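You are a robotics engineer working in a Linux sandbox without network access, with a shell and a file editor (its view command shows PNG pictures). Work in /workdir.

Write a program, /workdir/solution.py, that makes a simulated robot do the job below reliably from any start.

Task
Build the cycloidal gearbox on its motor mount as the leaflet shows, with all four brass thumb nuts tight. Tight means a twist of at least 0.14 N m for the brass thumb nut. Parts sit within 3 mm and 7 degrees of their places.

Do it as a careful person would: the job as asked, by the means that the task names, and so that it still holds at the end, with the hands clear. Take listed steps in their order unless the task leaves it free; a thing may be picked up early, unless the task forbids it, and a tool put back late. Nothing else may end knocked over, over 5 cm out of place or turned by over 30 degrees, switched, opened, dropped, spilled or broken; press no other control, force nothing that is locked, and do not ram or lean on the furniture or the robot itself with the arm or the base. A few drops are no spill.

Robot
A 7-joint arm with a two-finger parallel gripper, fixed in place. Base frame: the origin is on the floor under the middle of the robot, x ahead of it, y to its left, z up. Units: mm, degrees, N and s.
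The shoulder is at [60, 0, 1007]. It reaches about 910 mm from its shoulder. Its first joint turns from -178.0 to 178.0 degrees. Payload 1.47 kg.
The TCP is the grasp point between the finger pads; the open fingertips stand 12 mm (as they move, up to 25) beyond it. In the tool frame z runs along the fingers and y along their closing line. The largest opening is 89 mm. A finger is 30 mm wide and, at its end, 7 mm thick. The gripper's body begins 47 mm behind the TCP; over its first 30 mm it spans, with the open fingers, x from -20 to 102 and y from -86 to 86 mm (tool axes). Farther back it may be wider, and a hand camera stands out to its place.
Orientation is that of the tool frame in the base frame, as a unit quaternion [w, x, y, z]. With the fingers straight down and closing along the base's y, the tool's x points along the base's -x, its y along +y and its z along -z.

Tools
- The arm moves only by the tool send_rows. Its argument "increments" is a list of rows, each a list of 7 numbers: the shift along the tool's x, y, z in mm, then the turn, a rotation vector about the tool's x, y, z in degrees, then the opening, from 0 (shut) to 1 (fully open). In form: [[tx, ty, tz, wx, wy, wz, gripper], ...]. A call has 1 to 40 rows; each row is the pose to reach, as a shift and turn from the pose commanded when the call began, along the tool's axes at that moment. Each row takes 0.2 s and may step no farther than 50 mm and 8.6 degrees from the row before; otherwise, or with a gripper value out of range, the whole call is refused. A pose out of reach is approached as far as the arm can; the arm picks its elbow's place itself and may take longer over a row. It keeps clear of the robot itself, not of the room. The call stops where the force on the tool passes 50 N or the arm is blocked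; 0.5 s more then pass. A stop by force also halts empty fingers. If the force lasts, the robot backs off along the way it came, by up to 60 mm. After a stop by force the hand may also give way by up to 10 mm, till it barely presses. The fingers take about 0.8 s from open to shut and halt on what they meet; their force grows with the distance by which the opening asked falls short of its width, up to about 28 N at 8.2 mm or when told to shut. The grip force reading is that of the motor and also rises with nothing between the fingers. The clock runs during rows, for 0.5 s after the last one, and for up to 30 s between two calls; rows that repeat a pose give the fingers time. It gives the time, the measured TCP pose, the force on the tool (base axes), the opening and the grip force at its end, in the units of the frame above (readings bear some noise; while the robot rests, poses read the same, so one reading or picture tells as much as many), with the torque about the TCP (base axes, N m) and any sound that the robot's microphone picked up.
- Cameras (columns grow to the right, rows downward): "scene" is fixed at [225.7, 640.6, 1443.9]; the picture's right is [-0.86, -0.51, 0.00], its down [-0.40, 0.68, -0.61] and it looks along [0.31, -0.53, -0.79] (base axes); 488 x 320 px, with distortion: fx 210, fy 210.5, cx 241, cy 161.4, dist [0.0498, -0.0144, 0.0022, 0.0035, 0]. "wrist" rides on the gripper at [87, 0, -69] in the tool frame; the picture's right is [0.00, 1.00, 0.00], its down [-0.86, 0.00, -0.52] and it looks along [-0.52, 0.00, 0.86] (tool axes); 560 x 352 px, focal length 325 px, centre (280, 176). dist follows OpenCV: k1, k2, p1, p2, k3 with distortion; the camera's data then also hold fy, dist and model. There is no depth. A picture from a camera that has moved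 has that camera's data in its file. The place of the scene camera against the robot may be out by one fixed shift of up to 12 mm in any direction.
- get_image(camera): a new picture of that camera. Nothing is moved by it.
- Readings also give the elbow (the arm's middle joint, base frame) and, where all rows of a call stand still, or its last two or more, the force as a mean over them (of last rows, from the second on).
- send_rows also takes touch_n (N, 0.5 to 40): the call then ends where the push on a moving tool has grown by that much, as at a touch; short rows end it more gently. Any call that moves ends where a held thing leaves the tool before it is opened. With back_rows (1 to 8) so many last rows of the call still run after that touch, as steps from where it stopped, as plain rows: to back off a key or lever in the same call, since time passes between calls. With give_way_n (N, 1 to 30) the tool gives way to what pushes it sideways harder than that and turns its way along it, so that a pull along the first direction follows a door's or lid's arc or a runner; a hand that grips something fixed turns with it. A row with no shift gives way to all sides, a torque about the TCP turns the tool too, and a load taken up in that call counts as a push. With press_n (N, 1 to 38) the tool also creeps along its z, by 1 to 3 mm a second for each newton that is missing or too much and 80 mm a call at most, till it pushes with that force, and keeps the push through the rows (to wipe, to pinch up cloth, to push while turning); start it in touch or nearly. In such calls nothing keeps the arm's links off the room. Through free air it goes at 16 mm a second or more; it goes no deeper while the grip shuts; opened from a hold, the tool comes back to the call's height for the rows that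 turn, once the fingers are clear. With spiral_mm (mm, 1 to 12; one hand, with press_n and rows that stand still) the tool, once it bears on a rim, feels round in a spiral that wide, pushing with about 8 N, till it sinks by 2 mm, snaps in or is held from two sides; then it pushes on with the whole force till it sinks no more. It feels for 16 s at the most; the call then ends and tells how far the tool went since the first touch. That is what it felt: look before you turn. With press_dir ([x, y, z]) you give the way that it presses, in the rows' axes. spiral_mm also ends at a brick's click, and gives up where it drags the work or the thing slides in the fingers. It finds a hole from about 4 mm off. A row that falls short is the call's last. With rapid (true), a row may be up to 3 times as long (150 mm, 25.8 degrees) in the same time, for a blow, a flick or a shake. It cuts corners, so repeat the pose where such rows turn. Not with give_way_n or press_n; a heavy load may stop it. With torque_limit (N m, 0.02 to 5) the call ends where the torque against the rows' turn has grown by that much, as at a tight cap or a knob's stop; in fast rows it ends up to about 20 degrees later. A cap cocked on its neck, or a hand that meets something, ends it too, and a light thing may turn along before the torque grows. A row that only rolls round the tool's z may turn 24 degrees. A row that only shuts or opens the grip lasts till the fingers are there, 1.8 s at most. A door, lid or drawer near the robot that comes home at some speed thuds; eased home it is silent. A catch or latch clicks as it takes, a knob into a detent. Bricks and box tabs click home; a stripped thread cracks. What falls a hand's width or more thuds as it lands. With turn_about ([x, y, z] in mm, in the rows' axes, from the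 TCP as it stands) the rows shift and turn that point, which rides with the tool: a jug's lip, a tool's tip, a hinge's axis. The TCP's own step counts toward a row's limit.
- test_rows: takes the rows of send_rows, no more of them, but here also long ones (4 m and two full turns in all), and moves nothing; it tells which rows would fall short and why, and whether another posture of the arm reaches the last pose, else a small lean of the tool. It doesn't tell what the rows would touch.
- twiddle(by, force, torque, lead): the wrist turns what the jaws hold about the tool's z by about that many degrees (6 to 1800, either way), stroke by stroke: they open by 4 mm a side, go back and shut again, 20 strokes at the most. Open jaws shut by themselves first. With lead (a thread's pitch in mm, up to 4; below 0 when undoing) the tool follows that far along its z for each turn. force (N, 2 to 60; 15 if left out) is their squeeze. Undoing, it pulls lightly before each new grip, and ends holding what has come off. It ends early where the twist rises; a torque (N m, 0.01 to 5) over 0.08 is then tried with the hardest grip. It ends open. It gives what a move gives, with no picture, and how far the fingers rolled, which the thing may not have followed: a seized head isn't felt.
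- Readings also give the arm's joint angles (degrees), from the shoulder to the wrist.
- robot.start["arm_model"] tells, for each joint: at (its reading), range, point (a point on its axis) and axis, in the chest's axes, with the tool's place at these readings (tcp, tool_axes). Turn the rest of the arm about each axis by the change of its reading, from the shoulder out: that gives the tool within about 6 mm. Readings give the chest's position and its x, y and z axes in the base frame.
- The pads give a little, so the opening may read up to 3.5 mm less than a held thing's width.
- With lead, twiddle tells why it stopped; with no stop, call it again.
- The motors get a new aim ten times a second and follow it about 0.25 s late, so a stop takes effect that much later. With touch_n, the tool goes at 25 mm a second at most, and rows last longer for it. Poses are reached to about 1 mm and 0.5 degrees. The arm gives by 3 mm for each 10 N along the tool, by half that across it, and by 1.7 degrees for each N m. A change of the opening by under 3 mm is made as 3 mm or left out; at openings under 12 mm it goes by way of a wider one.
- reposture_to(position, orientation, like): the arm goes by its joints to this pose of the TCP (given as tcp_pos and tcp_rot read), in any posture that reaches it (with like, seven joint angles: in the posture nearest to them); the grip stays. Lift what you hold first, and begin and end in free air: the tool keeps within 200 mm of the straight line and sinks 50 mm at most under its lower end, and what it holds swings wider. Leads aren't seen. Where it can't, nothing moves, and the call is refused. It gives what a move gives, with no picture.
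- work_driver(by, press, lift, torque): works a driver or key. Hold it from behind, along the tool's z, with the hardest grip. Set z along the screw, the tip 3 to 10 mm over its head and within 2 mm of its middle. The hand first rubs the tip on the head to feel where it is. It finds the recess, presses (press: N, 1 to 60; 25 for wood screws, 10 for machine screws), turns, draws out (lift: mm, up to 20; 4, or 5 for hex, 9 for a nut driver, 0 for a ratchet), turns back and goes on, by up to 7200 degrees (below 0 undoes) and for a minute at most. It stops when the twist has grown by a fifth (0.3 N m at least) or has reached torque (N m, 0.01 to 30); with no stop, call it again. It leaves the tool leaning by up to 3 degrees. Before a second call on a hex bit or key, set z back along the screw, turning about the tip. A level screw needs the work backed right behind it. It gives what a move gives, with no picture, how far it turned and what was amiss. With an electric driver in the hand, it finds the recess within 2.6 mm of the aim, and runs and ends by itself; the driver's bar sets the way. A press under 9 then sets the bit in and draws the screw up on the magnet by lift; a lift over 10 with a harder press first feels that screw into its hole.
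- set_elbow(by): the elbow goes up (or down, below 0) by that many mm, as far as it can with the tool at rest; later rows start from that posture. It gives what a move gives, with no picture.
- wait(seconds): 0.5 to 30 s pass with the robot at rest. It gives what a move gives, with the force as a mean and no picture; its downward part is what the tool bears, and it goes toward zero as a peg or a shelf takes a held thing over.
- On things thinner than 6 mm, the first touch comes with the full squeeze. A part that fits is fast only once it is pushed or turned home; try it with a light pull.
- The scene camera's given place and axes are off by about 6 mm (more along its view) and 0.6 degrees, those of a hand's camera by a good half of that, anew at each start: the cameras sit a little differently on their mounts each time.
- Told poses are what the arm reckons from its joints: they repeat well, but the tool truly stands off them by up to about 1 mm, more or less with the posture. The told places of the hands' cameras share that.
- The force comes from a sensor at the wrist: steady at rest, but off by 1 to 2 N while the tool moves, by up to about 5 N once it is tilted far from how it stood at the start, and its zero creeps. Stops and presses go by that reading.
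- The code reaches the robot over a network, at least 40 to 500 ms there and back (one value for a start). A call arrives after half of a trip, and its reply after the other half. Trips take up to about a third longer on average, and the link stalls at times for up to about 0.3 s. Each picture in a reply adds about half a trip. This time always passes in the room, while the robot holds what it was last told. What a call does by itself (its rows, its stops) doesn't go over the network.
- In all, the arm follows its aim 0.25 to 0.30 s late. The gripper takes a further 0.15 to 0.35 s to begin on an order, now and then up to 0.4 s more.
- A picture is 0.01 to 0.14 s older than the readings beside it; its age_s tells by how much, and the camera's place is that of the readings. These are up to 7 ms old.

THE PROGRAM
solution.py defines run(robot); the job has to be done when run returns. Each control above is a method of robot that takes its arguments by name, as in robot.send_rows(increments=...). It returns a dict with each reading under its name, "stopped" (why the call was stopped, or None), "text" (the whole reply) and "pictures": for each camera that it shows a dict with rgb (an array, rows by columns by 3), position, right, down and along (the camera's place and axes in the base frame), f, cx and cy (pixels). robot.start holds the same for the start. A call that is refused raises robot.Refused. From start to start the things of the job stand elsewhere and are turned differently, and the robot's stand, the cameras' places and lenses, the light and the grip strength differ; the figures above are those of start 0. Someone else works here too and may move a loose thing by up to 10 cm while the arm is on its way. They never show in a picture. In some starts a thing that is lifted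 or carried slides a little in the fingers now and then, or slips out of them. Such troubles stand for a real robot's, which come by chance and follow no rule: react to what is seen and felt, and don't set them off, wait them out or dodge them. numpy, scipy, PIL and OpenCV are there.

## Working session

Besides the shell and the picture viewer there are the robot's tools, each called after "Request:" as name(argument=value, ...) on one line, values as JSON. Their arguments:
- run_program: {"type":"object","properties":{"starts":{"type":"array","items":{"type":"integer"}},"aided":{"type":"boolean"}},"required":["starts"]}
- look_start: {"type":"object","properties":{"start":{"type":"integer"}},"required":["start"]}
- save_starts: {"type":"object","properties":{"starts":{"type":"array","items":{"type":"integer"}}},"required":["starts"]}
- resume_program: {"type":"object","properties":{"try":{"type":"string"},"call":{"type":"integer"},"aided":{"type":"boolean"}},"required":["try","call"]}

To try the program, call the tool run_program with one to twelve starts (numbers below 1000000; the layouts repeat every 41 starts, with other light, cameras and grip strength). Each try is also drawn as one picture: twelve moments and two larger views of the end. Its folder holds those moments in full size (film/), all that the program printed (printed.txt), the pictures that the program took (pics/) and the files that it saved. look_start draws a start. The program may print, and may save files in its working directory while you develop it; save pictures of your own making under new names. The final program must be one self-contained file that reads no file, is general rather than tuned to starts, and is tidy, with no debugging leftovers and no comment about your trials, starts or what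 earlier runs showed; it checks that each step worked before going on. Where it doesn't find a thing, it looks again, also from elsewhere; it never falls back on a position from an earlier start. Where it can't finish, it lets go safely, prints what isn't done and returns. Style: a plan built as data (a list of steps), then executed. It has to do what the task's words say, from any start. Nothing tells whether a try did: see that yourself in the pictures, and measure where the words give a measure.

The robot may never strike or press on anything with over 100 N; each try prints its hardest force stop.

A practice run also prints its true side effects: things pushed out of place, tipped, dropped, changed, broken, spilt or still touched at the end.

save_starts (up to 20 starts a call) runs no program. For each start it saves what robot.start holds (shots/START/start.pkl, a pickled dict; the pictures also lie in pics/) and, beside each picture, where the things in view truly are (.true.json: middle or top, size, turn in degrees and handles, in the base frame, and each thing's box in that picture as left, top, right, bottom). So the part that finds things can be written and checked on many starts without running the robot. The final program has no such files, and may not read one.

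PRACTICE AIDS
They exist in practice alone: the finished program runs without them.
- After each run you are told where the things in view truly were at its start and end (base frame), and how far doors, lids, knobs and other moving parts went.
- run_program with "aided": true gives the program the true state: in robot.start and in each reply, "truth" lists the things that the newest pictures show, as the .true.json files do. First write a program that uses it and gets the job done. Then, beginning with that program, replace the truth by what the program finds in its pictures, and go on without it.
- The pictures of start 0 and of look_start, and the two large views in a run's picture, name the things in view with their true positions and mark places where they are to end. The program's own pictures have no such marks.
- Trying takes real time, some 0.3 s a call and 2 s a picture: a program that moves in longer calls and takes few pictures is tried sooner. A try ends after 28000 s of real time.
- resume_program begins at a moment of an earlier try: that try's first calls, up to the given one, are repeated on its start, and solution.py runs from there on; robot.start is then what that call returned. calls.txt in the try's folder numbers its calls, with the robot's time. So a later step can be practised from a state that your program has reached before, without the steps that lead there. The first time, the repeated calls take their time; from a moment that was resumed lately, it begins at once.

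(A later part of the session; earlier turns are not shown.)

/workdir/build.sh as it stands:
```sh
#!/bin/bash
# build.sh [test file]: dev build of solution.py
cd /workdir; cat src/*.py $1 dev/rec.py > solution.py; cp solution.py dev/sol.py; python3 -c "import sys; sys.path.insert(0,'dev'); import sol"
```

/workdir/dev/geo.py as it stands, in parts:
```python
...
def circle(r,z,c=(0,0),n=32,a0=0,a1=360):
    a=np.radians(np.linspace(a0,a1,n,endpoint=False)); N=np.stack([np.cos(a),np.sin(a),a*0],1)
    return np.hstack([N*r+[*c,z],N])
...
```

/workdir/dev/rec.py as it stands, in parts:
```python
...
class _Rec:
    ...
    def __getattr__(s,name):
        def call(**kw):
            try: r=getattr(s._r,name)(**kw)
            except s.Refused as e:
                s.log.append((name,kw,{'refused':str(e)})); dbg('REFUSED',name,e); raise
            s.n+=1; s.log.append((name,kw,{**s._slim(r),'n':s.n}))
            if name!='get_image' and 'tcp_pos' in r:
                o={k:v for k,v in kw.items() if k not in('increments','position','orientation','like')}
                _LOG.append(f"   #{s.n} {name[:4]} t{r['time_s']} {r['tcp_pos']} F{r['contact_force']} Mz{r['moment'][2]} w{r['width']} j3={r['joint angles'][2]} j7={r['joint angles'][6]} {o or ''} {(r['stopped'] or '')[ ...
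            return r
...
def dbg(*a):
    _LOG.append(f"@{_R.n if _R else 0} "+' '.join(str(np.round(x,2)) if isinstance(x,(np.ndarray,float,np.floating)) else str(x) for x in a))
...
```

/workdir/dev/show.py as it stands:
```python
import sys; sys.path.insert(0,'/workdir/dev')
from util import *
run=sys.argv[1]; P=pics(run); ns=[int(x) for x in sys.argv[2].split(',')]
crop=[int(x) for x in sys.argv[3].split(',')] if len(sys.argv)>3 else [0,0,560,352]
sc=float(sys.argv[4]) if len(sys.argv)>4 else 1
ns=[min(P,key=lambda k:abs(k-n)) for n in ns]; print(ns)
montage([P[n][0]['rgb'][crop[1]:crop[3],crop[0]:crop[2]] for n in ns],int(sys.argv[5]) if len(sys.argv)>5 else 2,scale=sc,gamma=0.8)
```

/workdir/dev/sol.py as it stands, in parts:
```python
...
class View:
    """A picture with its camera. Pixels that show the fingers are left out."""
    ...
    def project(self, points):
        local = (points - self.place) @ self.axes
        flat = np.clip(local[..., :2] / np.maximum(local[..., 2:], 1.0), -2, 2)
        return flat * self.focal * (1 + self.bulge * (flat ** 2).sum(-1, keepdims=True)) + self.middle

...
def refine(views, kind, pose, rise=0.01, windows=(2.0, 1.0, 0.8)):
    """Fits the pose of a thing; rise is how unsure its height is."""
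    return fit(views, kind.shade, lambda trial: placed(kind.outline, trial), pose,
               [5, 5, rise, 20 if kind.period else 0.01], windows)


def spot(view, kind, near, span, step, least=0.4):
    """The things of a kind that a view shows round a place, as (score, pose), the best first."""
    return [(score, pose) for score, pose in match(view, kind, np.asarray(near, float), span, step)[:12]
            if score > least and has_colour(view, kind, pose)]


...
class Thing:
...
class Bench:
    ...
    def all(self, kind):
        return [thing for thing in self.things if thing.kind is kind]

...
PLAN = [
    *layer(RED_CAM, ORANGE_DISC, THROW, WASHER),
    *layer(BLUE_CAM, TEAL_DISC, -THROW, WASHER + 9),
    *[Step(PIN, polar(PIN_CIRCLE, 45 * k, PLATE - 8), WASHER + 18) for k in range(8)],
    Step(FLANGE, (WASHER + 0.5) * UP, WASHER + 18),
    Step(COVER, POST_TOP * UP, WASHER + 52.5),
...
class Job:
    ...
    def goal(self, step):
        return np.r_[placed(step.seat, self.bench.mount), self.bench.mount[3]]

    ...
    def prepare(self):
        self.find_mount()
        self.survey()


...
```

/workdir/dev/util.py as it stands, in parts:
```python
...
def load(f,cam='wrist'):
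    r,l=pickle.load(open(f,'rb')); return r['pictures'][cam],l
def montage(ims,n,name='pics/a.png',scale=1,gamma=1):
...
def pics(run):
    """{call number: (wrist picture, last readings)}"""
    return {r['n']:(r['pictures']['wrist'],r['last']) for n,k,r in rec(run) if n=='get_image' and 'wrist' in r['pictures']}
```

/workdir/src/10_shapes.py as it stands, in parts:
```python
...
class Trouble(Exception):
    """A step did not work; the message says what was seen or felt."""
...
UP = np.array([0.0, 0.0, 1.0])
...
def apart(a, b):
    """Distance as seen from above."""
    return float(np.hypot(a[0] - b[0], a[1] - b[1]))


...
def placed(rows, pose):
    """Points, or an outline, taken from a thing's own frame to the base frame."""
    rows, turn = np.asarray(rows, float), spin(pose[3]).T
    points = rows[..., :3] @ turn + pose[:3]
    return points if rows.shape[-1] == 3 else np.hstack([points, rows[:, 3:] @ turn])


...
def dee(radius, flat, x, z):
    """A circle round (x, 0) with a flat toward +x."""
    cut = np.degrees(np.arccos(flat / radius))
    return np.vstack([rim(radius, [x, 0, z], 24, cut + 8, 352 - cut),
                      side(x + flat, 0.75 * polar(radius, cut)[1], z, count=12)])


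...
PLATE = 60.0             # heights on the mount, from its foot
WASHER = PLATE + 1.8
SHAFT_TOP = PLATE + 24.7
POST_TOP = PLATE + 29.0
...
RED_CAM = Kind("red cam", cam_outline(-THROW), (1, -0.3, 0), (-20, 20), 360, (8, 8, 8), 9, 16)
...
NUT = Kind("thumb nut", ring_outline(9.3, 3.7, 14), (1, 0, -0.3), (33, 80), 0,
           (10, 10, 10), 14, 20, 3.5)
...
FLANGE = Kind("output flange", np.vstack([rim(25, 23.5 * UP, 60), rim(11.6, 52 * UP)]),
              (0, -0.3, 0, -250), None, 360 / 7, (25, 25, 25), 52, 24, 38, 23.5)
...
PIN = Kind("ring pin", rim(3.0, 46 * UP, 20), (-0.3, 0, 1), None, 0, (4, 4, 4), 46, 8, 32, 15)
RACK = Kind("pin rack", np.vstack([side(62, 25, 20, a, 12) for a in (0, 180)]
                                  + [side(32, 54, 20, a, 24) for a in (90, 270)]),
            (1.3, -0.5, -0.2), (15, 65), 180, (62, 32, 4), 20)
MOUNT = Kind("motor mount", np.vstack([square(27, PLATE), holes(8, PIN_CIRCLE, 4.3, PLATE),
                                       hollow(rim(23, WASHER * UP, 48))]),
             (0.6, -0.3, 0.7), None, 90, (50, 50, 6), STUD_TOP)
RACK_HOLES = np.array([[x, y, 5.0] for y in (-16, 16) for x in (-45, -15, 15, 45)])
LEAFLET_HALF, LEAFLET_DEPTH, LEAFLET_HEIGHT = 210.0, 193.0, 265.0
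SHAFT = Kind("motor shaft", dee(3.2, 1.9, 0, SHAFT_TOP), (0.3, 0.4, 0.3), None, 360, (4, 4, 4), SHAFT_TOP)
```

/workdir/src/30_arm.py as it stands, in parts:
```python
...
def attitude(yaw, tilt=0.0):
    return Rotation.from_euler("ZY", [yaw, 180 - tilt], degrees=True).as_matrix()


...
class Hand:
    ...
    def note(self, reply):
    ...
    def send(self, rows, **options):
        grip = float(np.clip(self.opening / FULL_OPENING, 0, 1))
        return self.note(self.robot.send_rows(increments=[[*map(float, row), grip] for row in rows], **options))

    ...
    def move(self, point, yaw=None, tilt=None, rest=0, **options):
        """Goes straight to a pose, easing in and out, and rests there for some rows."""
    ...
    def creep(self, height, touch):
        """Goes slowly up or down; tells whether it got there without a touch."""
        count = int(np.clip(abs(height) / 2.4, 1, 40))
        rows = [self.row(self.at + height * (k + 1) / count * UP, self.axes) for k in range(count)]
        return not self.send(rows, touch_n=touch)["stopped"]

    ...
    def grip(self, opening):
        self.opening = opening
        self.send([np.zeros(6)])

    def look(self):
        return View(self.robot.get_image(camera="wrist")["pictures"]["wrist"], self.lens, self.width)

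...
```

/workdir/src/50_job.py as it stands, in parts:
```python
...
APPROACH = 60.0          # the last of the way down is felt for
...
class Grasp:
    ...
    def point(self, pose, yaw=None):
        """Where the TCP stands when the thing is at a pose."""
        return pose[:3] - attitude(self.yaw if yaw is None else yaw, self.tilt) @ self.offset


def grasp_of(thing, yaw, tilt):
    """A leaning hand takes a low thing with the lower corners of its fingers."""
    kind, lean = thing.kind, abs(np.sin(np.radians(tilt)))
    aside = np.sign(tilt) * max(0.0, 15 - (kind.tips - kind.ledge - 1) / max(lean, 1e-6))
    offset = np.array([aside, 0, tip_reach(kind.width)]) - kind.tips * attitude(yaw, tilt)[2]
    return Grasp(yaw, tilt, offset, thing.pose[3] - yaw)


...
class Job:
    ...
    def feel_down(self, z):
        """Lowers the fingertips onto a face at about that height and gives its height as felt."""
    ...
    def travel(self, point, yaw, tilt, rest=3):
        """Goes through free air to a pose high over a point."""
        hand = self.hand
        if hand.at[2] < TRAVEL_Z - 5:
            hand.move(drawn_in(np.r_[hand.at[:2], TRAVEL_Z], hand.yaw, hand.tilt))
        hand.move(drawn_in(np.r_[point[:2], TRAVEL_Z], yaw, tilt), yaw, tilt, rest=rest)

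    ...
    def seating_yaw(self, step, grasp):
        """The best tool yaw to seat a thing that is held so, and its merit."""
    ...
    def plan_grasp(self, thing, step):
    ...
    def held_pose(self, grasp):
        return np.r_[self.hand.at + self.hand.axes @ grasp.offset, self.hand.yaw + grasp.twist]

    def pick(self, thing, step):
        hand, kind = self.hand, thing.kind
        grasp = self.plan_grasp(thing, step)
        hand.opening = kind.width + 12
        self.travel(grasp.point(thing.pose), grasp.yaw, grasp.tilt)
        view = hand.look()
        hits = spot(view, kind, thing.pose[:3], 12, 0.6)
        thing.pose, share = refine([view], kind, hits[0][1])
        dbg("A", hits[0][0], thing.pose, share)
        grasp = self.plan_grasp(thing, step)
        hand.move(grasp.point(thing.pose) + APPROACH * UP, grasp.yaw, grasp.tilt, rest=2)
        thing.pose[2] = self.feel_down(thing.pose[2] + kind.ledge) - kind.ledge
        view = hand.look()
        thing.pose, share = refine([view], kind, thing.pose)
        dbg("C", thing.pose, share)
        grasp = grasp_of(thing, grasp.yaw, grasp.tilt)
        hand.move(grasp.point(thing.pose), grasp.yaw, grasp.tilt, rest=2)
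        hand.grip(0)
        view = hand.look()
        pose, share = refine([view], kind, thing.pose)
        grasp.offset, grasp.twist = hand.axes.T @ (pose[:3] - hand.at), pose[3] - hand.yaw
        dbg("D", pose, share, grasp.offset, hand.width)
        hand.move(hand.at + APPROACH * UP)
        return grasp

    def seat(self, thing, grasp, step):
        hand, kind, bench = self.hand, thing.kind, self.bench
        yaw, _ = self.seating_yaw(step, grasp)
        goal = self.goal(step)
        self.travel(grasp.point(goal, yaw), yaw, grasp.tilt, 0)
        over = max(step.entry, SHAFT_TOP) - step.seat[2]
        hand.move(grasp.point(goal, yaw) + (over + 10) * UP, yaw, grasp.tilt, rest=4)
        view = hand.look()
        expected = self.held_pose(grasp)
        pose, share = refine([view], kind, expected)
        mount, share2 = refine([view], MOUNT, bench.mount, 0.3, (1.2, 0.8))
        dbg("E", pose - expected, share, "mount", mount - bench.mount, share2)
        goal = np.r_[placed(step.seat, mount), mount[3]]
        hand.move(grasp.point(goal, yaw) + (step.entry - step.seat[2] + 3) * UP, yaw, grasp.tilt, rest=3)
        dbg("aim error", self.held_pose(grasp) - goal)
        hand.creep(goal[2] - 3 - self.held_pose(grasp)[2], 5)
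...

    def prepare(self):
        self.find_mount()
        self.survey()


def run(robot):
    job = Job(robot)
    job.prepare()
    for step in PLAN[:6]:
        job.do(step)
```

View /workdir/pics/a.png

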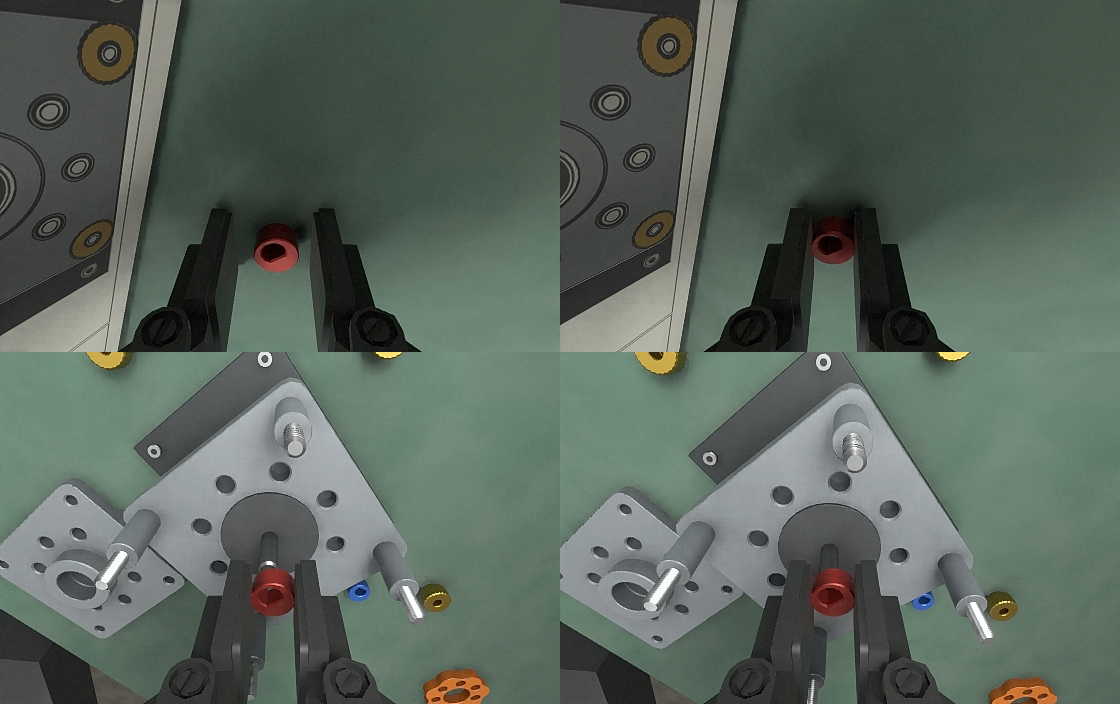

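```bash
cd /workdir && cat >> dev/util.py <<'E'
def overlay(view,rows_list,centre,half=40,scale=8,gamma=0.7):
    """zoomed crop round a 3D point with outlines drawn"""
    c=np.round(view.project(np.asarray(centre,float)[None])[0]).astype(int)
    im=np.pad(view.rgb,((200,200),(200,200),(0,0)))[c[1]+200-half:c[1]+200+half,c[0]+200-half:c[0]+200+half]
    im=np.clip(cv2.resize(im,None,fx=scale,fy=scale,interpolation=cv2.INTER_CUBIC),0,255)
    im=np.ascontiguousarray((255*(im/max(im.max(),1))**gamma).astype(np.uint8))
    for rows,col in zip(rows_list,[(255,255,0),(0,255,255),(255,0,255)]):
        for p in (view.project(rows[:,:3])-c+half+0.5)*scale-0.5: cv2.circle(im,(int(round(p[0])),int(round(p[1]))),1,col,-1)
    return im
def state(run,n): return pickle.load(open(f'/workdir/runs/{run}/state_{n}.pkl','rb'))
E
cat > /tmp/a.py <<'E'
import sys; sys.path.insert(0,'/workdir/dev')
from util import *; import sol as S
run='010_start26'; P=pics(run); st=state(run,38)
V={n:S.View(p,st['lens'],l['width']) for n,(p,l) in P.items()}
ims=[]
for n,pose in [(40,[599.76,384.2,740,187.5]),(44,[599.05,383.86,740.18,189.84]),(47,[598.52,385,740.18,193.2])]:
    pose=np.array(pose); h,s=(16,12) if n==40 else (32,6)
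    ims.append(overlay(V[n],[],pose[:3]+[0,0,9],h,s)); ims.append(overlay(V[n],[S.placed(S.RED_CAM.outline,pose)],pose[:3]+[0,0,9],h,s))
montage(ims[::2]+ims[1::2],3)
E
python3 /tmp/a.py
```

```text
(no output)
```

View /workdir/pics/a.png

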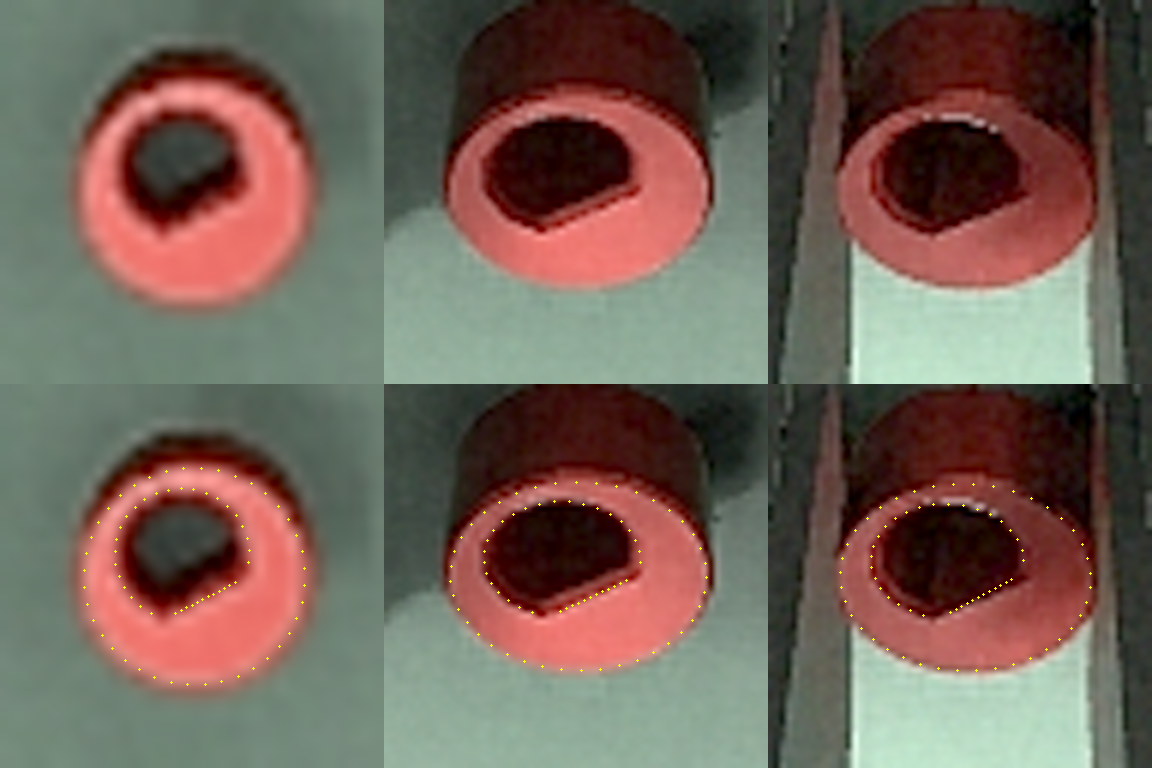

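```bash
cd /workdir && cat > dev/t_probe.py <<'E'

RESUME=('010_start26',38)
def run(robot):
    job=Job(robot); job.prepare(); h=job.hand; h.opening=0
    m=job.bench.mount; goal=job.goal(PLAN[0]); z0=h.at[2]; yaw=h.yaw+6
    c=np.r_[goal[:2],z0+3]
    h.move(c+3*UP,yaw,0,rest=4)
    def probe(dx,dy,dyaw,F=5):
        h.move(c+attitude(yaw)@[dx,dy,0],yaw+dyaw,0,rest=4)
        a=attitude(yaw).T@(h.at+h.axes@[0,0,27.6]-c); y0=h.yaw-yaw
        h.creep(-9,F); b=attitude(yaw).T@(h.at+h.axes@[0,0,27.6]-c)
        print(np.round(a[:2],1),round(y0,1),'->',np.round(b[:2],1),round(h.at[2]-z0,1),np.round(attitude(yaw).T@h.force,1))
        h.move(np.r_[h.at[:2],z0+7],rest=3)
    for dx in (-2,-1.5,-1,-.5,0,.5,1,1.5,2): probe(dx,0,0)
    for dy in (-1.5,-1,-.5,.5,1,1.5): probe(0,dy,0)
    for a in (-8,-5,-3,3,5,8): probe(0,0,a)
    h.look()
E
./build.sh dev/t_probe.py
```

```text
(no output)
```

Request:
resume_program(try="010_start26", call=54)

```text
start 26: the program ran to its end; ended at 221 s after 65 calls; force stops 0; side effects: gb cam0 is still touched; picture: runs/011_start26/film.png
truly, at the start (base frame, mm): red cam middle [600.0, 383.0, 744.0], turned -173.0 degrees; bronze bush middle [445.0, 172.0, 744.0], turned -139.0 degrees; orange lobed disc middle [546.0, 235.0, 744.0], turned -102.0 degrees; blue cam middle [420.0, 343.0, 744.0], turned 71.0 degrees; bronze bush middle [458.0, 86.0, 744.0], turned -180.0 degrees; teal lobed disc middle [371.0, 144.0, 744.0], turned -7.0 degrees; dark output flange middle [369.0, 571.0, 766.0], turned -53.0 degrees; square gearbox cover middle [225.0, 334.0, 752.0], turned 47.0 degrees; brass thumb nut middle [183.0, 494.0, 747.0], turned 168.0 degrees; brass thumb nut middle [388.0, 504.0, 747.0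], turned -98.0 degrees; brass thumb nut middle [255.0, 479.0, 747.0], turned 67.0 degrees; brass thumb nut middle [477.0, 347.0, 747.0], turned -25.0 degrees; gearbox leaflet middle [628.0, 553.0, 873.0], turned -42.0 degrees; black relay middle [693.0, 134.0, 757.0], turned 47.0 degrees
truly, at the end (base frame, mm): red cam middle [346.0, 415.0, 838.0], turned -37.0 degrees; orange lobed disc middle [546.0, 235.0, 744.0], turned -102.0 degrees; dark output flange middle [369.0, 571.0, 766.0], turned -53.0 degrees; square gearbox cover middle [225.0, 334.0, 752.0], turned 47.0 degrees; brass thumb nut middle [183.0, 494.0, 747.0], turned 168.0 degrees; brass thumb nut middle [388.0, 504.0, 747.0], turned -98.0 degrees; brass thumb nut middle [255.0, 479.0, 747.0], turned 67.0 degrees; brass thumb nut middle [477.0, 347.0, 747.0], turned -25.0 degrees; wooden pin block middle [232.0, 616.0, 750.0], turned -16.0 degrees; gearbox leaflet middle [628.0, 553.0, 873.0], turned -42.0 degrees
[-1.9  0.1] 0.0 -> [-1.4 -0.3] -5.2 [-0.3 -0.2 -0.2]
[-1.2 -0. ] 0.0 -> [-1.  -0.3] -1.7 [-0.1 -0.1  0. ]
[-1.1 -0.4] 0.0 -> [-0.9 -0.1] -1.4 [-0.6 -0.6 -0.2]
[-0.2 -0.3] 0.2 -> [-0.1  0.3] -0.1 [-0.8 -0.6 -0.2]
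[0.3 0.1] -0.3 -> [-0.3 -0.2] -1.2 [-0.4 -0.4 -0.1]
[-0.2  0.3] 0.0 -> [-0.   0.3] -0.7 [-0.4 -0.1 -0.3]
[ 0.7 -0.1] 0.1 -> [ 0.7 -0.1] -0.3 [-0.2  0.1 -0.7]
[1.8 0.3] 0.1 -> [2.3 0.6] -0.3 [-0.4 -0.2 -0.6]
[ 1.2 -0.3] 0.0 -> [ 1.4 -0.2] -0.7 [-0.1 -0.4 -0.9]
[ 0.2 -1.8] 0.0 -> [ 0.4 -1.5] -0.3 [-0.2 -0.1 -0.3]
[-0.2 -0.9] 0.0 -> [-0.1 -0.3] -1.4 [-0.4 -0.3 -0.6]
[ 0.1 -0.5] 0.0 -> [-0.1 -0.4] -1.3 [-0.1  0.2 -0.2]
[0.4 0.6] 0.2 -> [-0.2  0.1] -1.1 [-0.8 -0.1 -0.5]
[-0.3  1.2] 0.0 -> [0.1 1.5] -0.4 [-0.2 -0.1 -0.3]
[-0.3  2. ] 0.0 -> [-0.2  2.3] -0.4 [-0.3 -0.2 -0.7]
[ 0.1 -0.3] -7.9 -> [ 0.1 -0.2] -1.0 [-0.7 -0.3 -0.3]
[ 0.2 -0.2] -5.4 -> [-0.2 -0.5] -1.3 [-0.6 -0.2 -0.5]
[0.4 1.2] -3.2 -> [0.8 0.8] -0.5 [-0.  -0.3 -0.3]
[ 0.5 -0.4] 3.0 -> [ 0.1 -0.2] -1.3 [-1.  -0.1 -0.6]
[ 0.5 -0.2] 5.3 -> [-0.2 -0. ] -1.4 [-0.5 -0.1 -0.1]
[-0.2 -0.2] 7.8 -> [-0.1 -0. ] -1.4 [-0.1 -0.2 -0.3]
real s 73 cpu 0
```

```bash
cd /workdir && cat > dev/t_probe.py <<'E'

RESUME=('010_start26',38)
def run(robot):
    job=Job(robot); job.prepare(); h=job.hand; h.opening=0
    m=job.bench.mount; goal=job.goal(PLAN[0]); z0=h.at[2]; yaw=h.yaw+6
    c=np.r_[goal[:2],z0+3]+attitude(yaw)@[-1.2,-0.2,0]
    h.move(c+3*UP,yaw,0,rest=4)
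    def probe(dx,dy,dyaw,n,show=0,**o):
        h.move(c+attitude(yaw)@[dx,dy,0],yaw+dyaw,0,rest=4)
        a=attitude(yaw).T@(h.at+h.axes@[0,0,27.6]-c); y0=h.yaw-yaw; t=h.send([np.zeros(6)])['time_s']
        r=h.send([np.zeros(6)]*n,**o); b=attitude(yaw).T@(h.at+h.axes@[0,0,27.6]-c)
        print(np.round(a[:2],1),round(y0,1),'->',np.round(b[:2],1),round(h.yaw-yaw,1),'z',round(h.at[2]-z0,1),np.round(attitude(yaw).T@h.force,1),'lean',np.round(np.degrees(h.axes[:2,2]),1),round(r['time_s']-t,1),(r['stopped'] or '')[:60])
        if show: print(r['text'][:300]); 
        dbg(r['text'])
        h.move(np.r_[h.at[:2],z0+7],rest=3)
    probe(0,0,0,3,1,press_n=12,spiral_mm=3)
    for a in [(1.2,0,0),(0,2.5,0),(1,0,6),(0,1,-10)]: probe(*a,3,press_n=12,spiral_mm=3)
    probe(0,0,0,15,1,press_n=10,give_way_n=1.5)
    for a in [(1.2,0,0),(-1.2,0,0),(0,1.2,0),(1,0,6),(0,1,-10)]: probe(*a,15,press_n=10,give_way_n=1.5)
    for a in [(1.,0,0),(-1.,0,0),(0,1,0)]: probe(*a,15,press_n=15)
    h.look()
E
./build.sh dev/t_probe.py
```

```text
(no output)
```

Request:
resume_program(try="010_start26", call=54)

```text
start 26: the program ran to its end; ended at 184 s after 25 calls; force stops 0; side effects: gb cam0 is still touched; picture: runs/012_start26/film.png
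truly, at the start (base frame, mm): red cam middle [600.0, 383.0, 744.0], turned -173.0 degrees; bronze bush middle [445.0, 172.0, 744.0], turned -139.0 degrees; orange lobed disc middle [546.0, 235.0, 744.0], turned -102.0 degrees; blue cam middle [420.0, 343.0, 744.0], turned 71.0 degrees; bronze bush middle [458.0, 86.0, 744.0], turned -180.0 degrees; teal lobed disc middle [371.0, 144.0, 744.0], turned -7.0 degrees; dark output flange middle [369.0, 571.0, 766.0], turned -53.0 degrees; square gearbox cover middle [225.0, 334.0, 752.0], turned 47.0 degrees; brass thumb nut middle [183.0, 494.0, 747.0], turned 168.0 degrees; brass thumb nut middle [388.0, 504.0, 747.0], turned -98.0 degrees; brass thumb nut middle [255.0, 479.0, 747.0], turned 67.0 degrees; brass thumb nut middle [477.0, 347.0, 747.0], turned -25.0 degrees; gearbox leaflet middle [628.0, 553.0, 873.0], turned -42.0 degrees; black relay middle [693.0, 134.0, 757.0], turned 47.0 degrees
truly, at the end (base frame, mm): red cam middle [344.0, 413.0, 834.0], turned -49.0 degrees; orange lobed disc middle [546.0, 235.0, 744.0], turned -102.0 degrees; blue cam middle [420.0, 343.0, 744.0], turned 71.0 degrees; dark output flange middle [369.0, 571.0, 766.0], turned -53.0 degrees; square gearbox cover middle [225.0, 334.0, 752.0], turned 47.0 degrees; brass thumb nut middle [183.0, 494.0, 747.0], turned 168.0 degrees; brass thumb nut middle [388.0, 504.0, 747.0], turned -98.0 degrees; brass thumb nut middle [255.0, 479.0, 747.0], turned 67.0 degrees; brass thumb nut middle [477.0, 347.0, 747.0], turned -25.0 degrees; wooden pin block middle [232.0, 616.0, 750.0], turned -16.0 degrees; gearbox leaflet middle [628.0, 553.0, 873.0], turned -42.0 degrees
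[ 0.5 -0.4] 0.0 -> [ 0.1 -0.3] 0.2 z -24.7 [-0.5 -0.4 -1.1] lean [-0.1  0.5] 4.0 stopped in row 3: it sank and bears again, or is held from t
time_s: 128.0
tcp_pos: [345.4, 413.0, 828.6]
tcp_rot: [-0.003, 0.611, 0.792, 0.003]
contact_force: [-0.3, -0.6, 1.1]
mean force: [-0.69, -1.31, 4.76]
moment: [0.05, -0.03, 0.0]
width: 16.0
finger_force: 27.0
joint angles: [37.1, 17.6, 18.8, 120.3, -7.7, 43.0, -43.9]
elbow: [157.9, 95.1, 1271.1]
join
[1.4 0.8] 0.2 -> [ 0.3 -0.4] -0.3 z -25.6 [-0.3 -0.8 -0.6] lean [0.4 0.5] 5.3 stopped in row 3: it sank and bears again, or is held from t
[-0.3  2.7] 0.2 -> [-0.  -0.6] 0.2 z -25.9 [-0.7  0.  -1.1] lean [ 0.5 -0.3] 9.5 stopped in row 3: it sank and bears again, or is held from t
[0.6 0.2] 5.9 -> [ 0.2 -0.4] 5.7 z -25.9 [-0.1 -0.3 -1.4] lean [0.2 0. ] 4.0 stopped in row 3: it sank and bears again, or is held from t
[0.4 1.2] -10.1 -> [ 0.2 -0.7] -10.1 z -13.6 [-0.1 -0.7 -0.1] lean [-0.4 -1.1] 8.6 stopped in row 3: it sank and bears again, or is held from t
[-0.5  0.5] 0.0 -> [ 0.3 -0. ] 0.0 z -25.9 [ -0.5  -1.7 -10.5] lean [0.  0.4] 3.7 
time_s: 182.5
tcp_pos: [345.6, 413.3, 827.4]
tcp_rot: [-0.002, 0.612, 0.791, 0.003]
contact_force: [-1.5, -0.9, 10.5]
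mean force: [-1.17, -0.79, 5.41]
moment: [-0.02, 0.05, 0.0]
width: 16.0
finger_force: 27.2
joint angles: [35.3, 18.1, 20.8, 120.1, -8.9, 43.0, -43.0]
elbow: [161.9, 95.1, 1270.0]
joi
Traceback (most recent call last):
  File "solution.py", line 924, in run
    try: _run(_R)
         ~~~~^^^^
  File "solution.py", line 872, in run
    probe(0,0,0,15,1,press_n=10,give_way_n=1.5)
    ~~~~~^^^^^^^^^^^^^^^^^^^^^^^^^^^^^^^^^^^^^^
  File "solution.py", line 869, in probe
    h.move(np.r_[h.at[:2],z0+7],rest=3)
    ~~~~~~^^^^^^^^^^^^^^^^^^^^^^^^^^^^^
  File "solution.py", line 459, in move
    raise Trouble(f"the arm did not get to {goal.round()}: {reply['stopped'] or 'out of reach'}")
<run_path>.Trouble: the arm did not get to [346. 413. 860. 285.  -0.]: out of reach

real s 61 cpu 0
```

```bash
cd /workdir && python3 - <<'E'
p='/workdir/src/10_shapes.py'; s=open(p).read()
s=s.replace("SHAFT_TOP = PLATE + 24.7","SHAFT_TOP = PLATE + 25.5").replace("dee(3.2, 1.9, 0, SHAFT_TOP)","dee(3.2, 1.9, 0, PLATE + 24.7)")
open(p,'w').write(s)
p='/workdir/src/50_job.py'; s=open(p).read()
a=s.index("    def pick(self"); b=s.index("    def prepare")
s=s[:a]+'''    def pick(self, thing, step):
        hand, kind = self.hand, thing.kind
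        grasp = self.plan_grasp(thing, step)
        hand.opening = kind.width + 12
        self.travel(grasp.point(thing.pose), grasp.yaw, grasp.tilt)
        view = hand.look()
        if kind is PIN:
            rack = self.bench.all(RACK)[0]
            rack.pose, share = refine([view], RACK, rack.pose)
            thing.pose[:3] = min(placed(RACK_HOLES, rack.pose), key=lambda p: apart(p, thing.pose))
            dbg("A", rack.pose, share, thing.pose, refine([view], kind, thing.pose))
        else:
            hits = spot(view, kind, thing.pose[:3], 12, 0.6)
            thing.pose, share = refine([view], kind, hits[0][1])
            dbg("A", hits[0][0], thing.pose, share)
        if kind is FLANGE: thing.pose[3] = -53
        grasp = self.plan_grasp(thing, step)
        hand.move(grasp.point(thing.pose) + APPROACH * UP, grasp.yaw, grasp.tilt, rest=3)
        dbg("B", refine([hand.look()], kind, thing.pose))
        thing.pose[2] = self.feel_down(thing.pose[2] + kind.ledge) - kind.ledge
        view = hand.look()
        dbg("C", refine([view], kind, thing.pose))
        grasp = grasp_of(thing, grasp.yaw, grasp.tilt)
        hand.move(grasp.point(thing.pose), grasp.yaw, grasp.tilt, rest=2)
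        hand.grip(0)
        view = hand.look()
        grasp.offset, grasp.twist = hand.axes.T @ (thing.pose[:3] - hand.at) * [1, 0, 1], thing.pose[3] - hand.yaw
        dbg("D", refine([view], kind, self.held_pose(grasp)), grasp.offset, hand.width)
        hand.move(hand.at + APPROACH * UP)
        return grasp

    def seat(self, thing, grasp, step):
        hand, kind, bench = self.hand, thing.kind, self.bench
        yaw, _ = self.seating_yaw(step, grasp)
        goal = self.goal(step)
        self.travel(grasp.point(goal, yaw), yaw, grasp.tilt, 0)
        over = max(step.entry, SHAFT_TOP) - step.seat[2]
        hand.move(grasp.point(goal, yaw) + (over + 10) * UP, yaw, grasp.tilt, rest=4)
        view = hand.look()
        expected = self.held_pose(grasp)
        pose, share = refine([view], kind, expected)
        mount, share2 = refine([view], MOUNT, bench.mount, 0.3, (1.2, 0.8))
        dbg("E", pose - expected, share, "mount", mount - bench.mount, share2)
        hand.move(grasp.point(goal, yaw) + (step.entry - step.seat[2] + 3) * UP, yaw, grasp.tilt, rest=3)
        dbg("aim error", self.held_pose(grasp) - goal)
        hand.creep(goal[2] - 3 - self.held_pose(grasp)[2], 5)
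        dbg("down", self.held_pose(grasp) - goal, hand.force)
        hand.send([np.zeros(6)] * 3, press_n=10, spiral_mm=3)
        dbg("pressed", self.held_pose(grasp) - goal, hand.force)
        hand.look()
        if kind is NUT:
            for _ in range(3):
                r = hand.note(self.robot.twiddle(by=1800, lead=1.0, torque=0.2))
                dbg(self.held_pose(grasp) - goal, r["text"][r["text"].index("chest axes") + 60:])
                if r["stopped"]: break
            hand.opening = hand.width
        elif self.held_pose(grasp)[2] - goal[2] > 2.5:
            raise Trouble("stuck")
        else:
            hand.grip(kind.width + 6)
        hand.move(hand.at + APPROACH * UP, rest=3)
        view = hand.look()
        thing.pose, share = refine([view], kind, goal)
        dbg("F", thing.pose - goal, share)
        if kind is not PIN: bench.things.remove(thing)
        bench.built.append(thing)

    def do(self, step):
        if step.kind is PIN:
            n = sum(t.kind is PIN for t in self.bench.built)
            thing = Thing(PIN, np.r_[placed(RACK_HOLES[n], self.bench.all(RACK)[0].pose), 0])
        else:
            thing = self.bench.all(step.kind)[0]
        self.seat(thing, self.pick(thing, step), step)

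'''+s[b:].replace("PLAN[:6]","PLAN")
open(p,'w').write(s)
p='/workdir/dev/rec.py'; s=open(p).read()
s=s.replace("{(r['stopped'] or '')[:200]}","{(r['stopped'] or '').replace('stopped in row','row').replace('the force on the tool changed by as much as was asked','TOUCH').split('; the commanded')[0][:200]}")
open(p,'w').write(s)
E
echo "RESUME=('010_start26',38)" > /tmp/r.py; ./build.sh /tmp/r.py
```

```text
(no output)
```

Request:
resume_program(try="010_start26", call=37)

```text
start 26: the program ran to its end; ended at 336 s after 135 calls; force stops 0; side effects: gb disc1 is still touched; picture: runs/013_start26/film.png
truly, at the start (base frame, mm): red cam middle [600.0, 383.0, 744.0], turned -173.0 degrees; bronze bush middle [445.0, 172.0, 744.0], turned -139.0 degrees; orange lobed disc middle [546.0, 235.0, 744.0], turned -102.0 degrees; blue cam middle [420.0, 343.0, 744.0], turned 71.0 degrees; bronze bush middle [458.0, 86.0, 744.0], turned -180.0 degrees; teal lobed disc middle [371.0, 144.0, 744.0], turned -7.0 degrees; dark output flange middle [369.0, 571.0, 766.0], turned -53.0 degrees; square gearbox cover middle [225.0, 334.0, 752.0], turned 47.0 degrees; brass thumb nut middle [183.0, 494.0, 747.0], turned 168.0 degrees; brass thumb nut middle [388.0, 504.0, 747.0], turned -98.0 degrees; brass thumb nut middle [255.0, 479.0, 747.0], turned 67.0 degrees; brass thumb nut middle [477.0, 347.0, 747.0], turned -25.0 degrees; gearbox leaflet middle [628.0, 553.0, 873.0], turned -42.0 degrees; black relay middle [693.0, 134.0, 757.0], turned 47.0 degrees
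truly, at the end (base frame, mm): bronze bush middle [343.0, 416.0, 815.0], turned -115.0 degrees; orange lobed disc middle [346.0, 415.0, 806.0], turned -97.0 degrees; blue cam middle [343.0, 416.0, 815.0], turned -41.0 degrees; teal lobed disc middle [342.0, 416.0, 815.0], turned 32.0 degrees; dark output flange middle [369.0, 571.0, 766.0], turned -53.0 degrees; square gearbox cover middle [225.0, 334.0, 752.0], turned 47.0 degrees; brass thumb nut middle [183.0, 494.0, 747.0], turned 168.0 degrees; brass thumb nut middle [388.0, 504.0, 747.0], turned -98.0 degrees; brass thumb nut middle [255.0, 479.0, 747.0], turned 67.0 degrees; brass thumb nut middle [477.0, 347.0, 747.0], turned -25.0 degrees; wooden pin block middle [232.0, 616.0, 750.0], turned -16.0 degrees; gearbox leaflet middle [628.0, 553.0, 873.0], turned -42.0 degrees
Traceback (most recent call last):
  File "solution.py", line 922, in run
    try: _run(_R)
         ~~~~^^^^
  File "solution.py", line 872, in run
    job.do(step)
    ~~~~~~^^^^^^
  File "solution.py", line 917, in _dostep
    dbg('--- step',i,step.kind.name); _do(job,step); _dump(job,i+1)
                                      ~~~^^^^^^^^^^
  File "solution.py", line 861, in do
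    self.seat(thing, self.pick(thing, step), step)
    ~~~~~~~~~^^^^^^^^^^^^^^^^^^^^^^^^^^^^^^^^^^^^^
  File "solution.py", line 845, in seat
    raise Trouble("stuck")
<run_path>.Trouble: stuck

real s 206 cpu 4
```

```bash
cd /workdir && cat > dev/lg.sh <<'E'
#!/bin/bash
grep "^@" /workdir/runs/$1/log.txt | sed -E 's/array\(//g; s/np.float64\(//g; s/([0-9]\.[0-9]{2})[0-9]+/\1/g; s/[(),]//g; s/ +/ /g' | cut -c1-${2:-160}
E
chmod +x dev/lg.sh; dev/lg.sh 013_start26 | grep -v "grasp\|aim err"; grep spiral runs/013_start26/log.txt | cut -c1-260 | tail -2; python3 dev/show.py 013_start26 60,84,106,128,152,173 130,60,430,330 1.2 3
```

```text
@38 --- step 0 red cam
@40 A 0.9 [599.63 384.1 740. 186.17] 1.0
@42 B [599.15 384.12 740.00 187.93] 0.97
@45 C [598.81 384.28 739.88 188.54] 0.90
@48 D [598.49 385.66 739.88 194.52] 0.86 [ 0.19 0. 27.31] 16.0
@53 E [ 0.29 -0.42 0. -5.53] 0.78 mount [-0.38 0.21 0.23 -0.01] 0.86
@55 down [-0.01 -0.11 22.43 -0.29] [-0.4 -0.2 0.2]
@56 pressed [-0.47 -0.72 -0.37 -0.29] [0.2 0. 0.5]
@60 F [ 0.17 -0.07 0. 6.75] 0.67
@60 === state 60 done 1
@60 --- step 1 bronze bush
@63 A 0.87 [457.94 87.28 740. 0. ] 1.0
@65 B [457.45 87.29 740.00 -0.00] 0.86
@68 C [456.89 87.29 740.00 0.00] 0.98
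@71 D [456.73 87.96 740.00 0.00] 0.95 [ 0.6 0. 27.5] 23.5
@76 E [-0.37 -0.08 0. -0. ] 0.64 mount [-0.02 0.32 0.05 0.04] 0.81
@78 down [ 0.29 -0.37 0.25 -280.19] [-0.5 -0.4 0.7]
@79 pressed [ 1.3 1.41 -1.56 -280.19] [-0.3 -1. 0. ]
@83 F [-0.19 0.1 0. 0. ] 0.78
@83 === state 83 done 2
@83 --- step 2 orange disc
@86 A 0.91 [545.8 234.57 740. 0.42] 1.0
@88 B [545.67 234.67 740.00 0.43] 0.98
@91 C [545.43 234.36 739.97 0.53] 0.89
@94 D [545.58 233.87 739.97 0.50] 0.87 [-0.15 0. 24.03] 56.7
@99 E [ 0.24 -0.93 0. 0.01] 0.79 mount [ 0.07 0.09 0.21 -0.01] 0.72
@101 down [ -0.04 -0.04 0.12 -308.57] [-0.4 -0.1 0.5]
@102 pressed [ -1.09 0.72 -2.08 -308.68] [-0.9 -0.3 7.8]
@106 F [-1. -0.62 0. 0.21] 0.96
@106 === state 106 done 3
@106 --- step 3 blue cam
@109 A 0.91 [420.05 344.18 740. 69.66] 1.0
@111 B [419.54 344.62 740.00 71.59] 1.0
@114 C [419.49 345.22 739.99 71.27] 0.98
@117 D [419.16 345.88 739.99 70.16 ] 0.85 [ 0.47 -0. 27.4 ] 16.0
@123 E [ 1.89 0.37 -0. 2.71] 0.46 mount [-0.26 0.03 0.09 -0.01] 0.62
@125 down [-0.08 -0.31 12.85 0.2 ] [-0.4 -0.7 0.3]
@126 pressed [-0.32 -0.71 -1.15 0.08] [0.5 0.4 0.8]
@130 F [ 0.05 -0.09 0. 4.59] 0.63
@130 === state 130 done 4
@130 --- step 4 bronze bush
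@133 A 0.88 [445.1 172.63 740. -0. ] 1.0
@135 B [444.70 172.79 740.00 -0.00] 0.80
@138 C [443.89 172.27 739.92 0.00] 0.80
@141 D [444.33 172.30 739.92 0.00 ] 0.89 [ 0.13 -0. 27.18] 23.5
@146 E [-0.64 -0.42 0. 0. ] 0.6 mount [0.09 0.18 0.16 0.12] 0.6
@148 down [ 0.33 0.04 -0.13 -290.38] [-0.3 -0.1 0.1]
@149 pressed [ 0.31 -0.07 -1.62 -289.87] [0.4 0.1 0.5]
@153 F [-0.59 -0.63 0. 0. ] 0.75
@153 === state 153 done 5
@153 --- step 5 teal disc
@156 A 0.88 [371.97 144.19 740. 18.88] 1.0
@158 B [371.73 144.16 739.99 19.04] 0.98
@161 C [371.24 144.16 739.90 19.08] 0.85
@164 D [371.18 144.86 739.91 19.15] 0.91 [ 0.25 -0. 23.99] 56.7
@169 E [ 0.86 2.44 -0. -0.88] 0.45 mount [ 0.11 0.21 0.05 -0.02] 0.53
@171 down [ -0.13 0.35 12.05 -257.31] [ 0.3 -0.1 0.6]
@172 pressed [ -0.34 -0.75 2.76 -257.31] [-0.2 -0.7 0.8]
@173 Traceback most recent call last:
   #149 send t298.9 [342.8, 416.3, 836.4] F[0.4, 0.1, 0.5] Mz0.0 w23.1 j3=32.7 j7=20.8 {'press_n': 10, 'spiral_mm': 3} row 3: it sank and bears again, or is held from two sides
   #172 send t335.3 [342.2, 415.9, 837.6] F[-0.2, -0.7, 0.8] Mz0.0 w56.7 j3=31.6 j7=21.3 {'press_n': 10, 'spiral_mm': 3} row 3: it sank and bears again, or is held from two sides
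[60, 83, 106, 127, 153, 173]
```

View /workdir/pics/a.png

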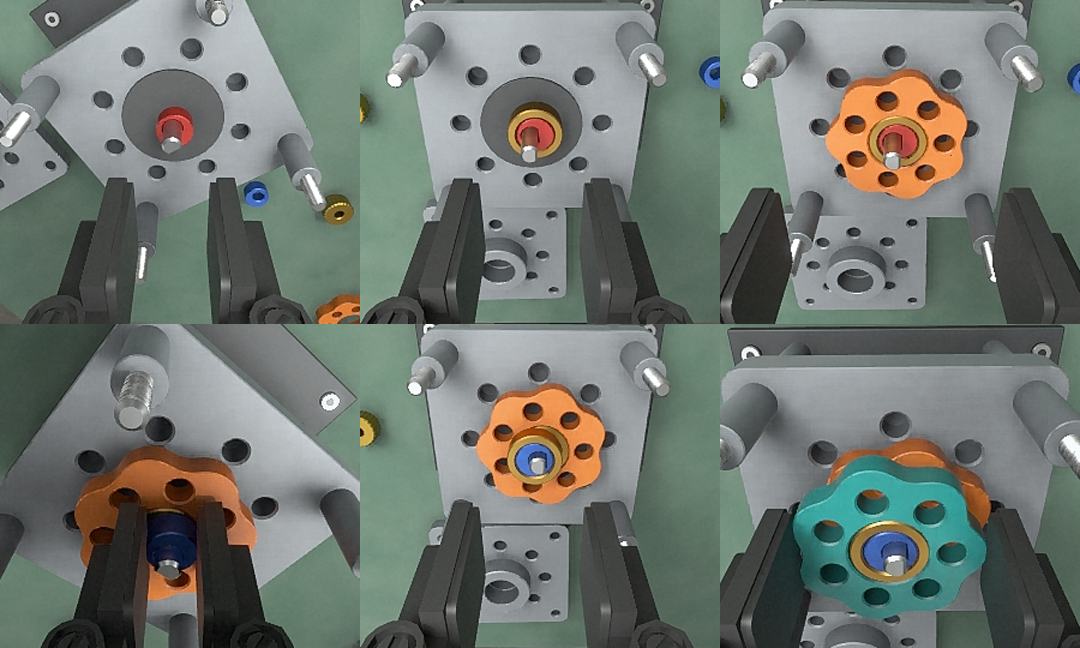

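```bash
cd /workdir && sed -n '36,39p;150,154p' runs/013_start26/calls.txt | cut -c1-100; python3 - <<'E'
p='/workdir/src/50_job.py'; s=open(p).read()
s=s.replace('''        hand.send([np.zeros(6)] * 3, press_n=10, spiral_mm=3)
        dbg("pressed", self.held_pose(grasp) - goal, hand.force)
''','''        if self.held_pose(grasp)[2] - goal[2] > 1.2:
            hand.send([np.zeros(6)] * 3, press_n=10, spiral_mm=3)
            dbg("pressed", self.held_pose(grasp) - goal, hand.force)
''').replace("goal[2] > 2.5:","goal[2] > 4.5:")
s=s.replace('''        dbg("B", refine([hand.look()], kind, thing.pose))\n''','')
open(p,'w').write(s)
E
echo "RESUME=('013_start26',153)" > /tmp/r.py; ./build.sh /tmp/r.py
```

```text
36 80.2 s get_image
37 86.8 s send_rows
38 90.8 s send_rows
39 91.0 s get_image
150 300.5 s send_rows
151 302.6 s send_rows
152 302.8 s get_image
153 304.2 s send_rows
154 307.3 s send_rows
```

Request:
resume_program(try="013_start26", call=152)

```text
start 26: the program ran to its end; ended at 457 s after 85 calls; force stops 0; side effects: none; picture: runs/014_start26/film.png
truly, at the start (base frame, mm): red cam middle [600.0, 383.0, 744.0], turned -173.0 degrees; bronze bush middle [445.0, 172.0, 744.0], turned -139.0 degrees; orange lobed disc middle [546.0, 235.0, 744.0], turned -102.0 degrees; blue cam middle [420.0, 343.0, 744.0], turned 71.0 degrees; bronze bush middle [458.0, 86.0, 744.0], turned -180.0 degrees; teal lobed disc middle [371.0, 144.0, 744.0], turned -7.0 degrees; dark output flange middle [369.0, 571.0, 766.0], turned -53.0 degrees; square gearbox cover middle [225.0, 334.0, 752.0], turned 47.0 degrees; brass thumb nut middle [183.0, 494.0, 747.0], turned 168.0 degrees; brass thumb nut middle [388.0, 504.0, 747.0],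 turned -98.0 degrees; brass thumb nut middle [255.0, 479.0, 747.0], turned 67.0 degrees; brass thumb nut middle [477.0, 347.0, 747.0], turned -25.0 degrees; gearbox leaflet middle [628.0, 553.0, 873.0], turned -42.0 degrees; black relay middle [693.0, 134.0, 757.0], turned 47.0 degrees
truly, at the end (base frame, mm): bronze bush middle [445.0, 172.0, 744.0], turned -139.0 degrees; orange lobed disc middle [345.0, 415.0, 806.0], turned -96.0 degrees; blue cam middle [343.0, 416.0, 815.0], turned -45.0 degrees; bronze bush middle [345.0, 414.0, 806.0], turned -152.0 degrees; teal lobed disc middle [338.0, 417.0, 815.0], turned 32.0 degrees; steel ring pin middle [271.0, 588.0, 768.0], turned -16.0 degrees; steel ring pin middle [367.0, 438.0, 813.0], turned -44.0 degrees; steel ring pin middle [376.0, 415.0, 813.0], turned -87.0 degrees; steel ring pin middle [367.0, 392.0, 813.0], turned -40.0 degrees; dark output flange middle [369.0, 571.0, 766.0], turned -53.0 degrees; square gearbox cover middle [225.0, 334.0, 752.0], turned 47.0 degrees; brass thumb nut middle [183.0, 494.0, 747.0], turned 168.0 degrees; brass thumb nut middle [388.0, 504.0, 747.0], turned -98.0 degrees; brass thumb nut middle [255.0, 479.0, 747.0], turned 67.0 degrees; brass thumb nut middle [477.0, 347.0, 747.0], turned -25.0 degrees; wooden pin block middle [232.0, 616.0, 750.0], turned -16.0 degrees
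Traceback (most recent call last):
  File "solution.py", line 922, in run
    try: _run(_R)
         ~~~~^^^^
  File "solution.py", line 872, in run
    job.do(step)
    ~~~~~~^^^^^^
  File "solution.py", line 917, in _dostep
    dbg('--- step',i,step.kind.name); _do(job,step); _dump(job,i+1)
                                      ~~~^^^^^^^^^^
  File "solution.py", line 861, in do
    self.seat(thing, self.pick(thing, step), step)
    ~~~~~~~~~^^^^^^^^^^^^^^^^^^^^^^^^^^^^^^^^^^^^^
  File "solution.py", line 848, in seat
    hand.move(hand.at + APPROACH * UP, rest=3)
    ~~~~~~~~~^^^^^^^^^^^^^^^^^^^^^^^^^^^^^^^^^
  File "solution.py", line 459, in move
    raise Trouble(f"the arm did not get to {goal.round()}: {reply['stopped'] or 'out of reach'}")
<run_path>.Trouble: the arm did not get to [367. 438. 905. 224.   0.]: out of reach

real s 143 cpu 3
```

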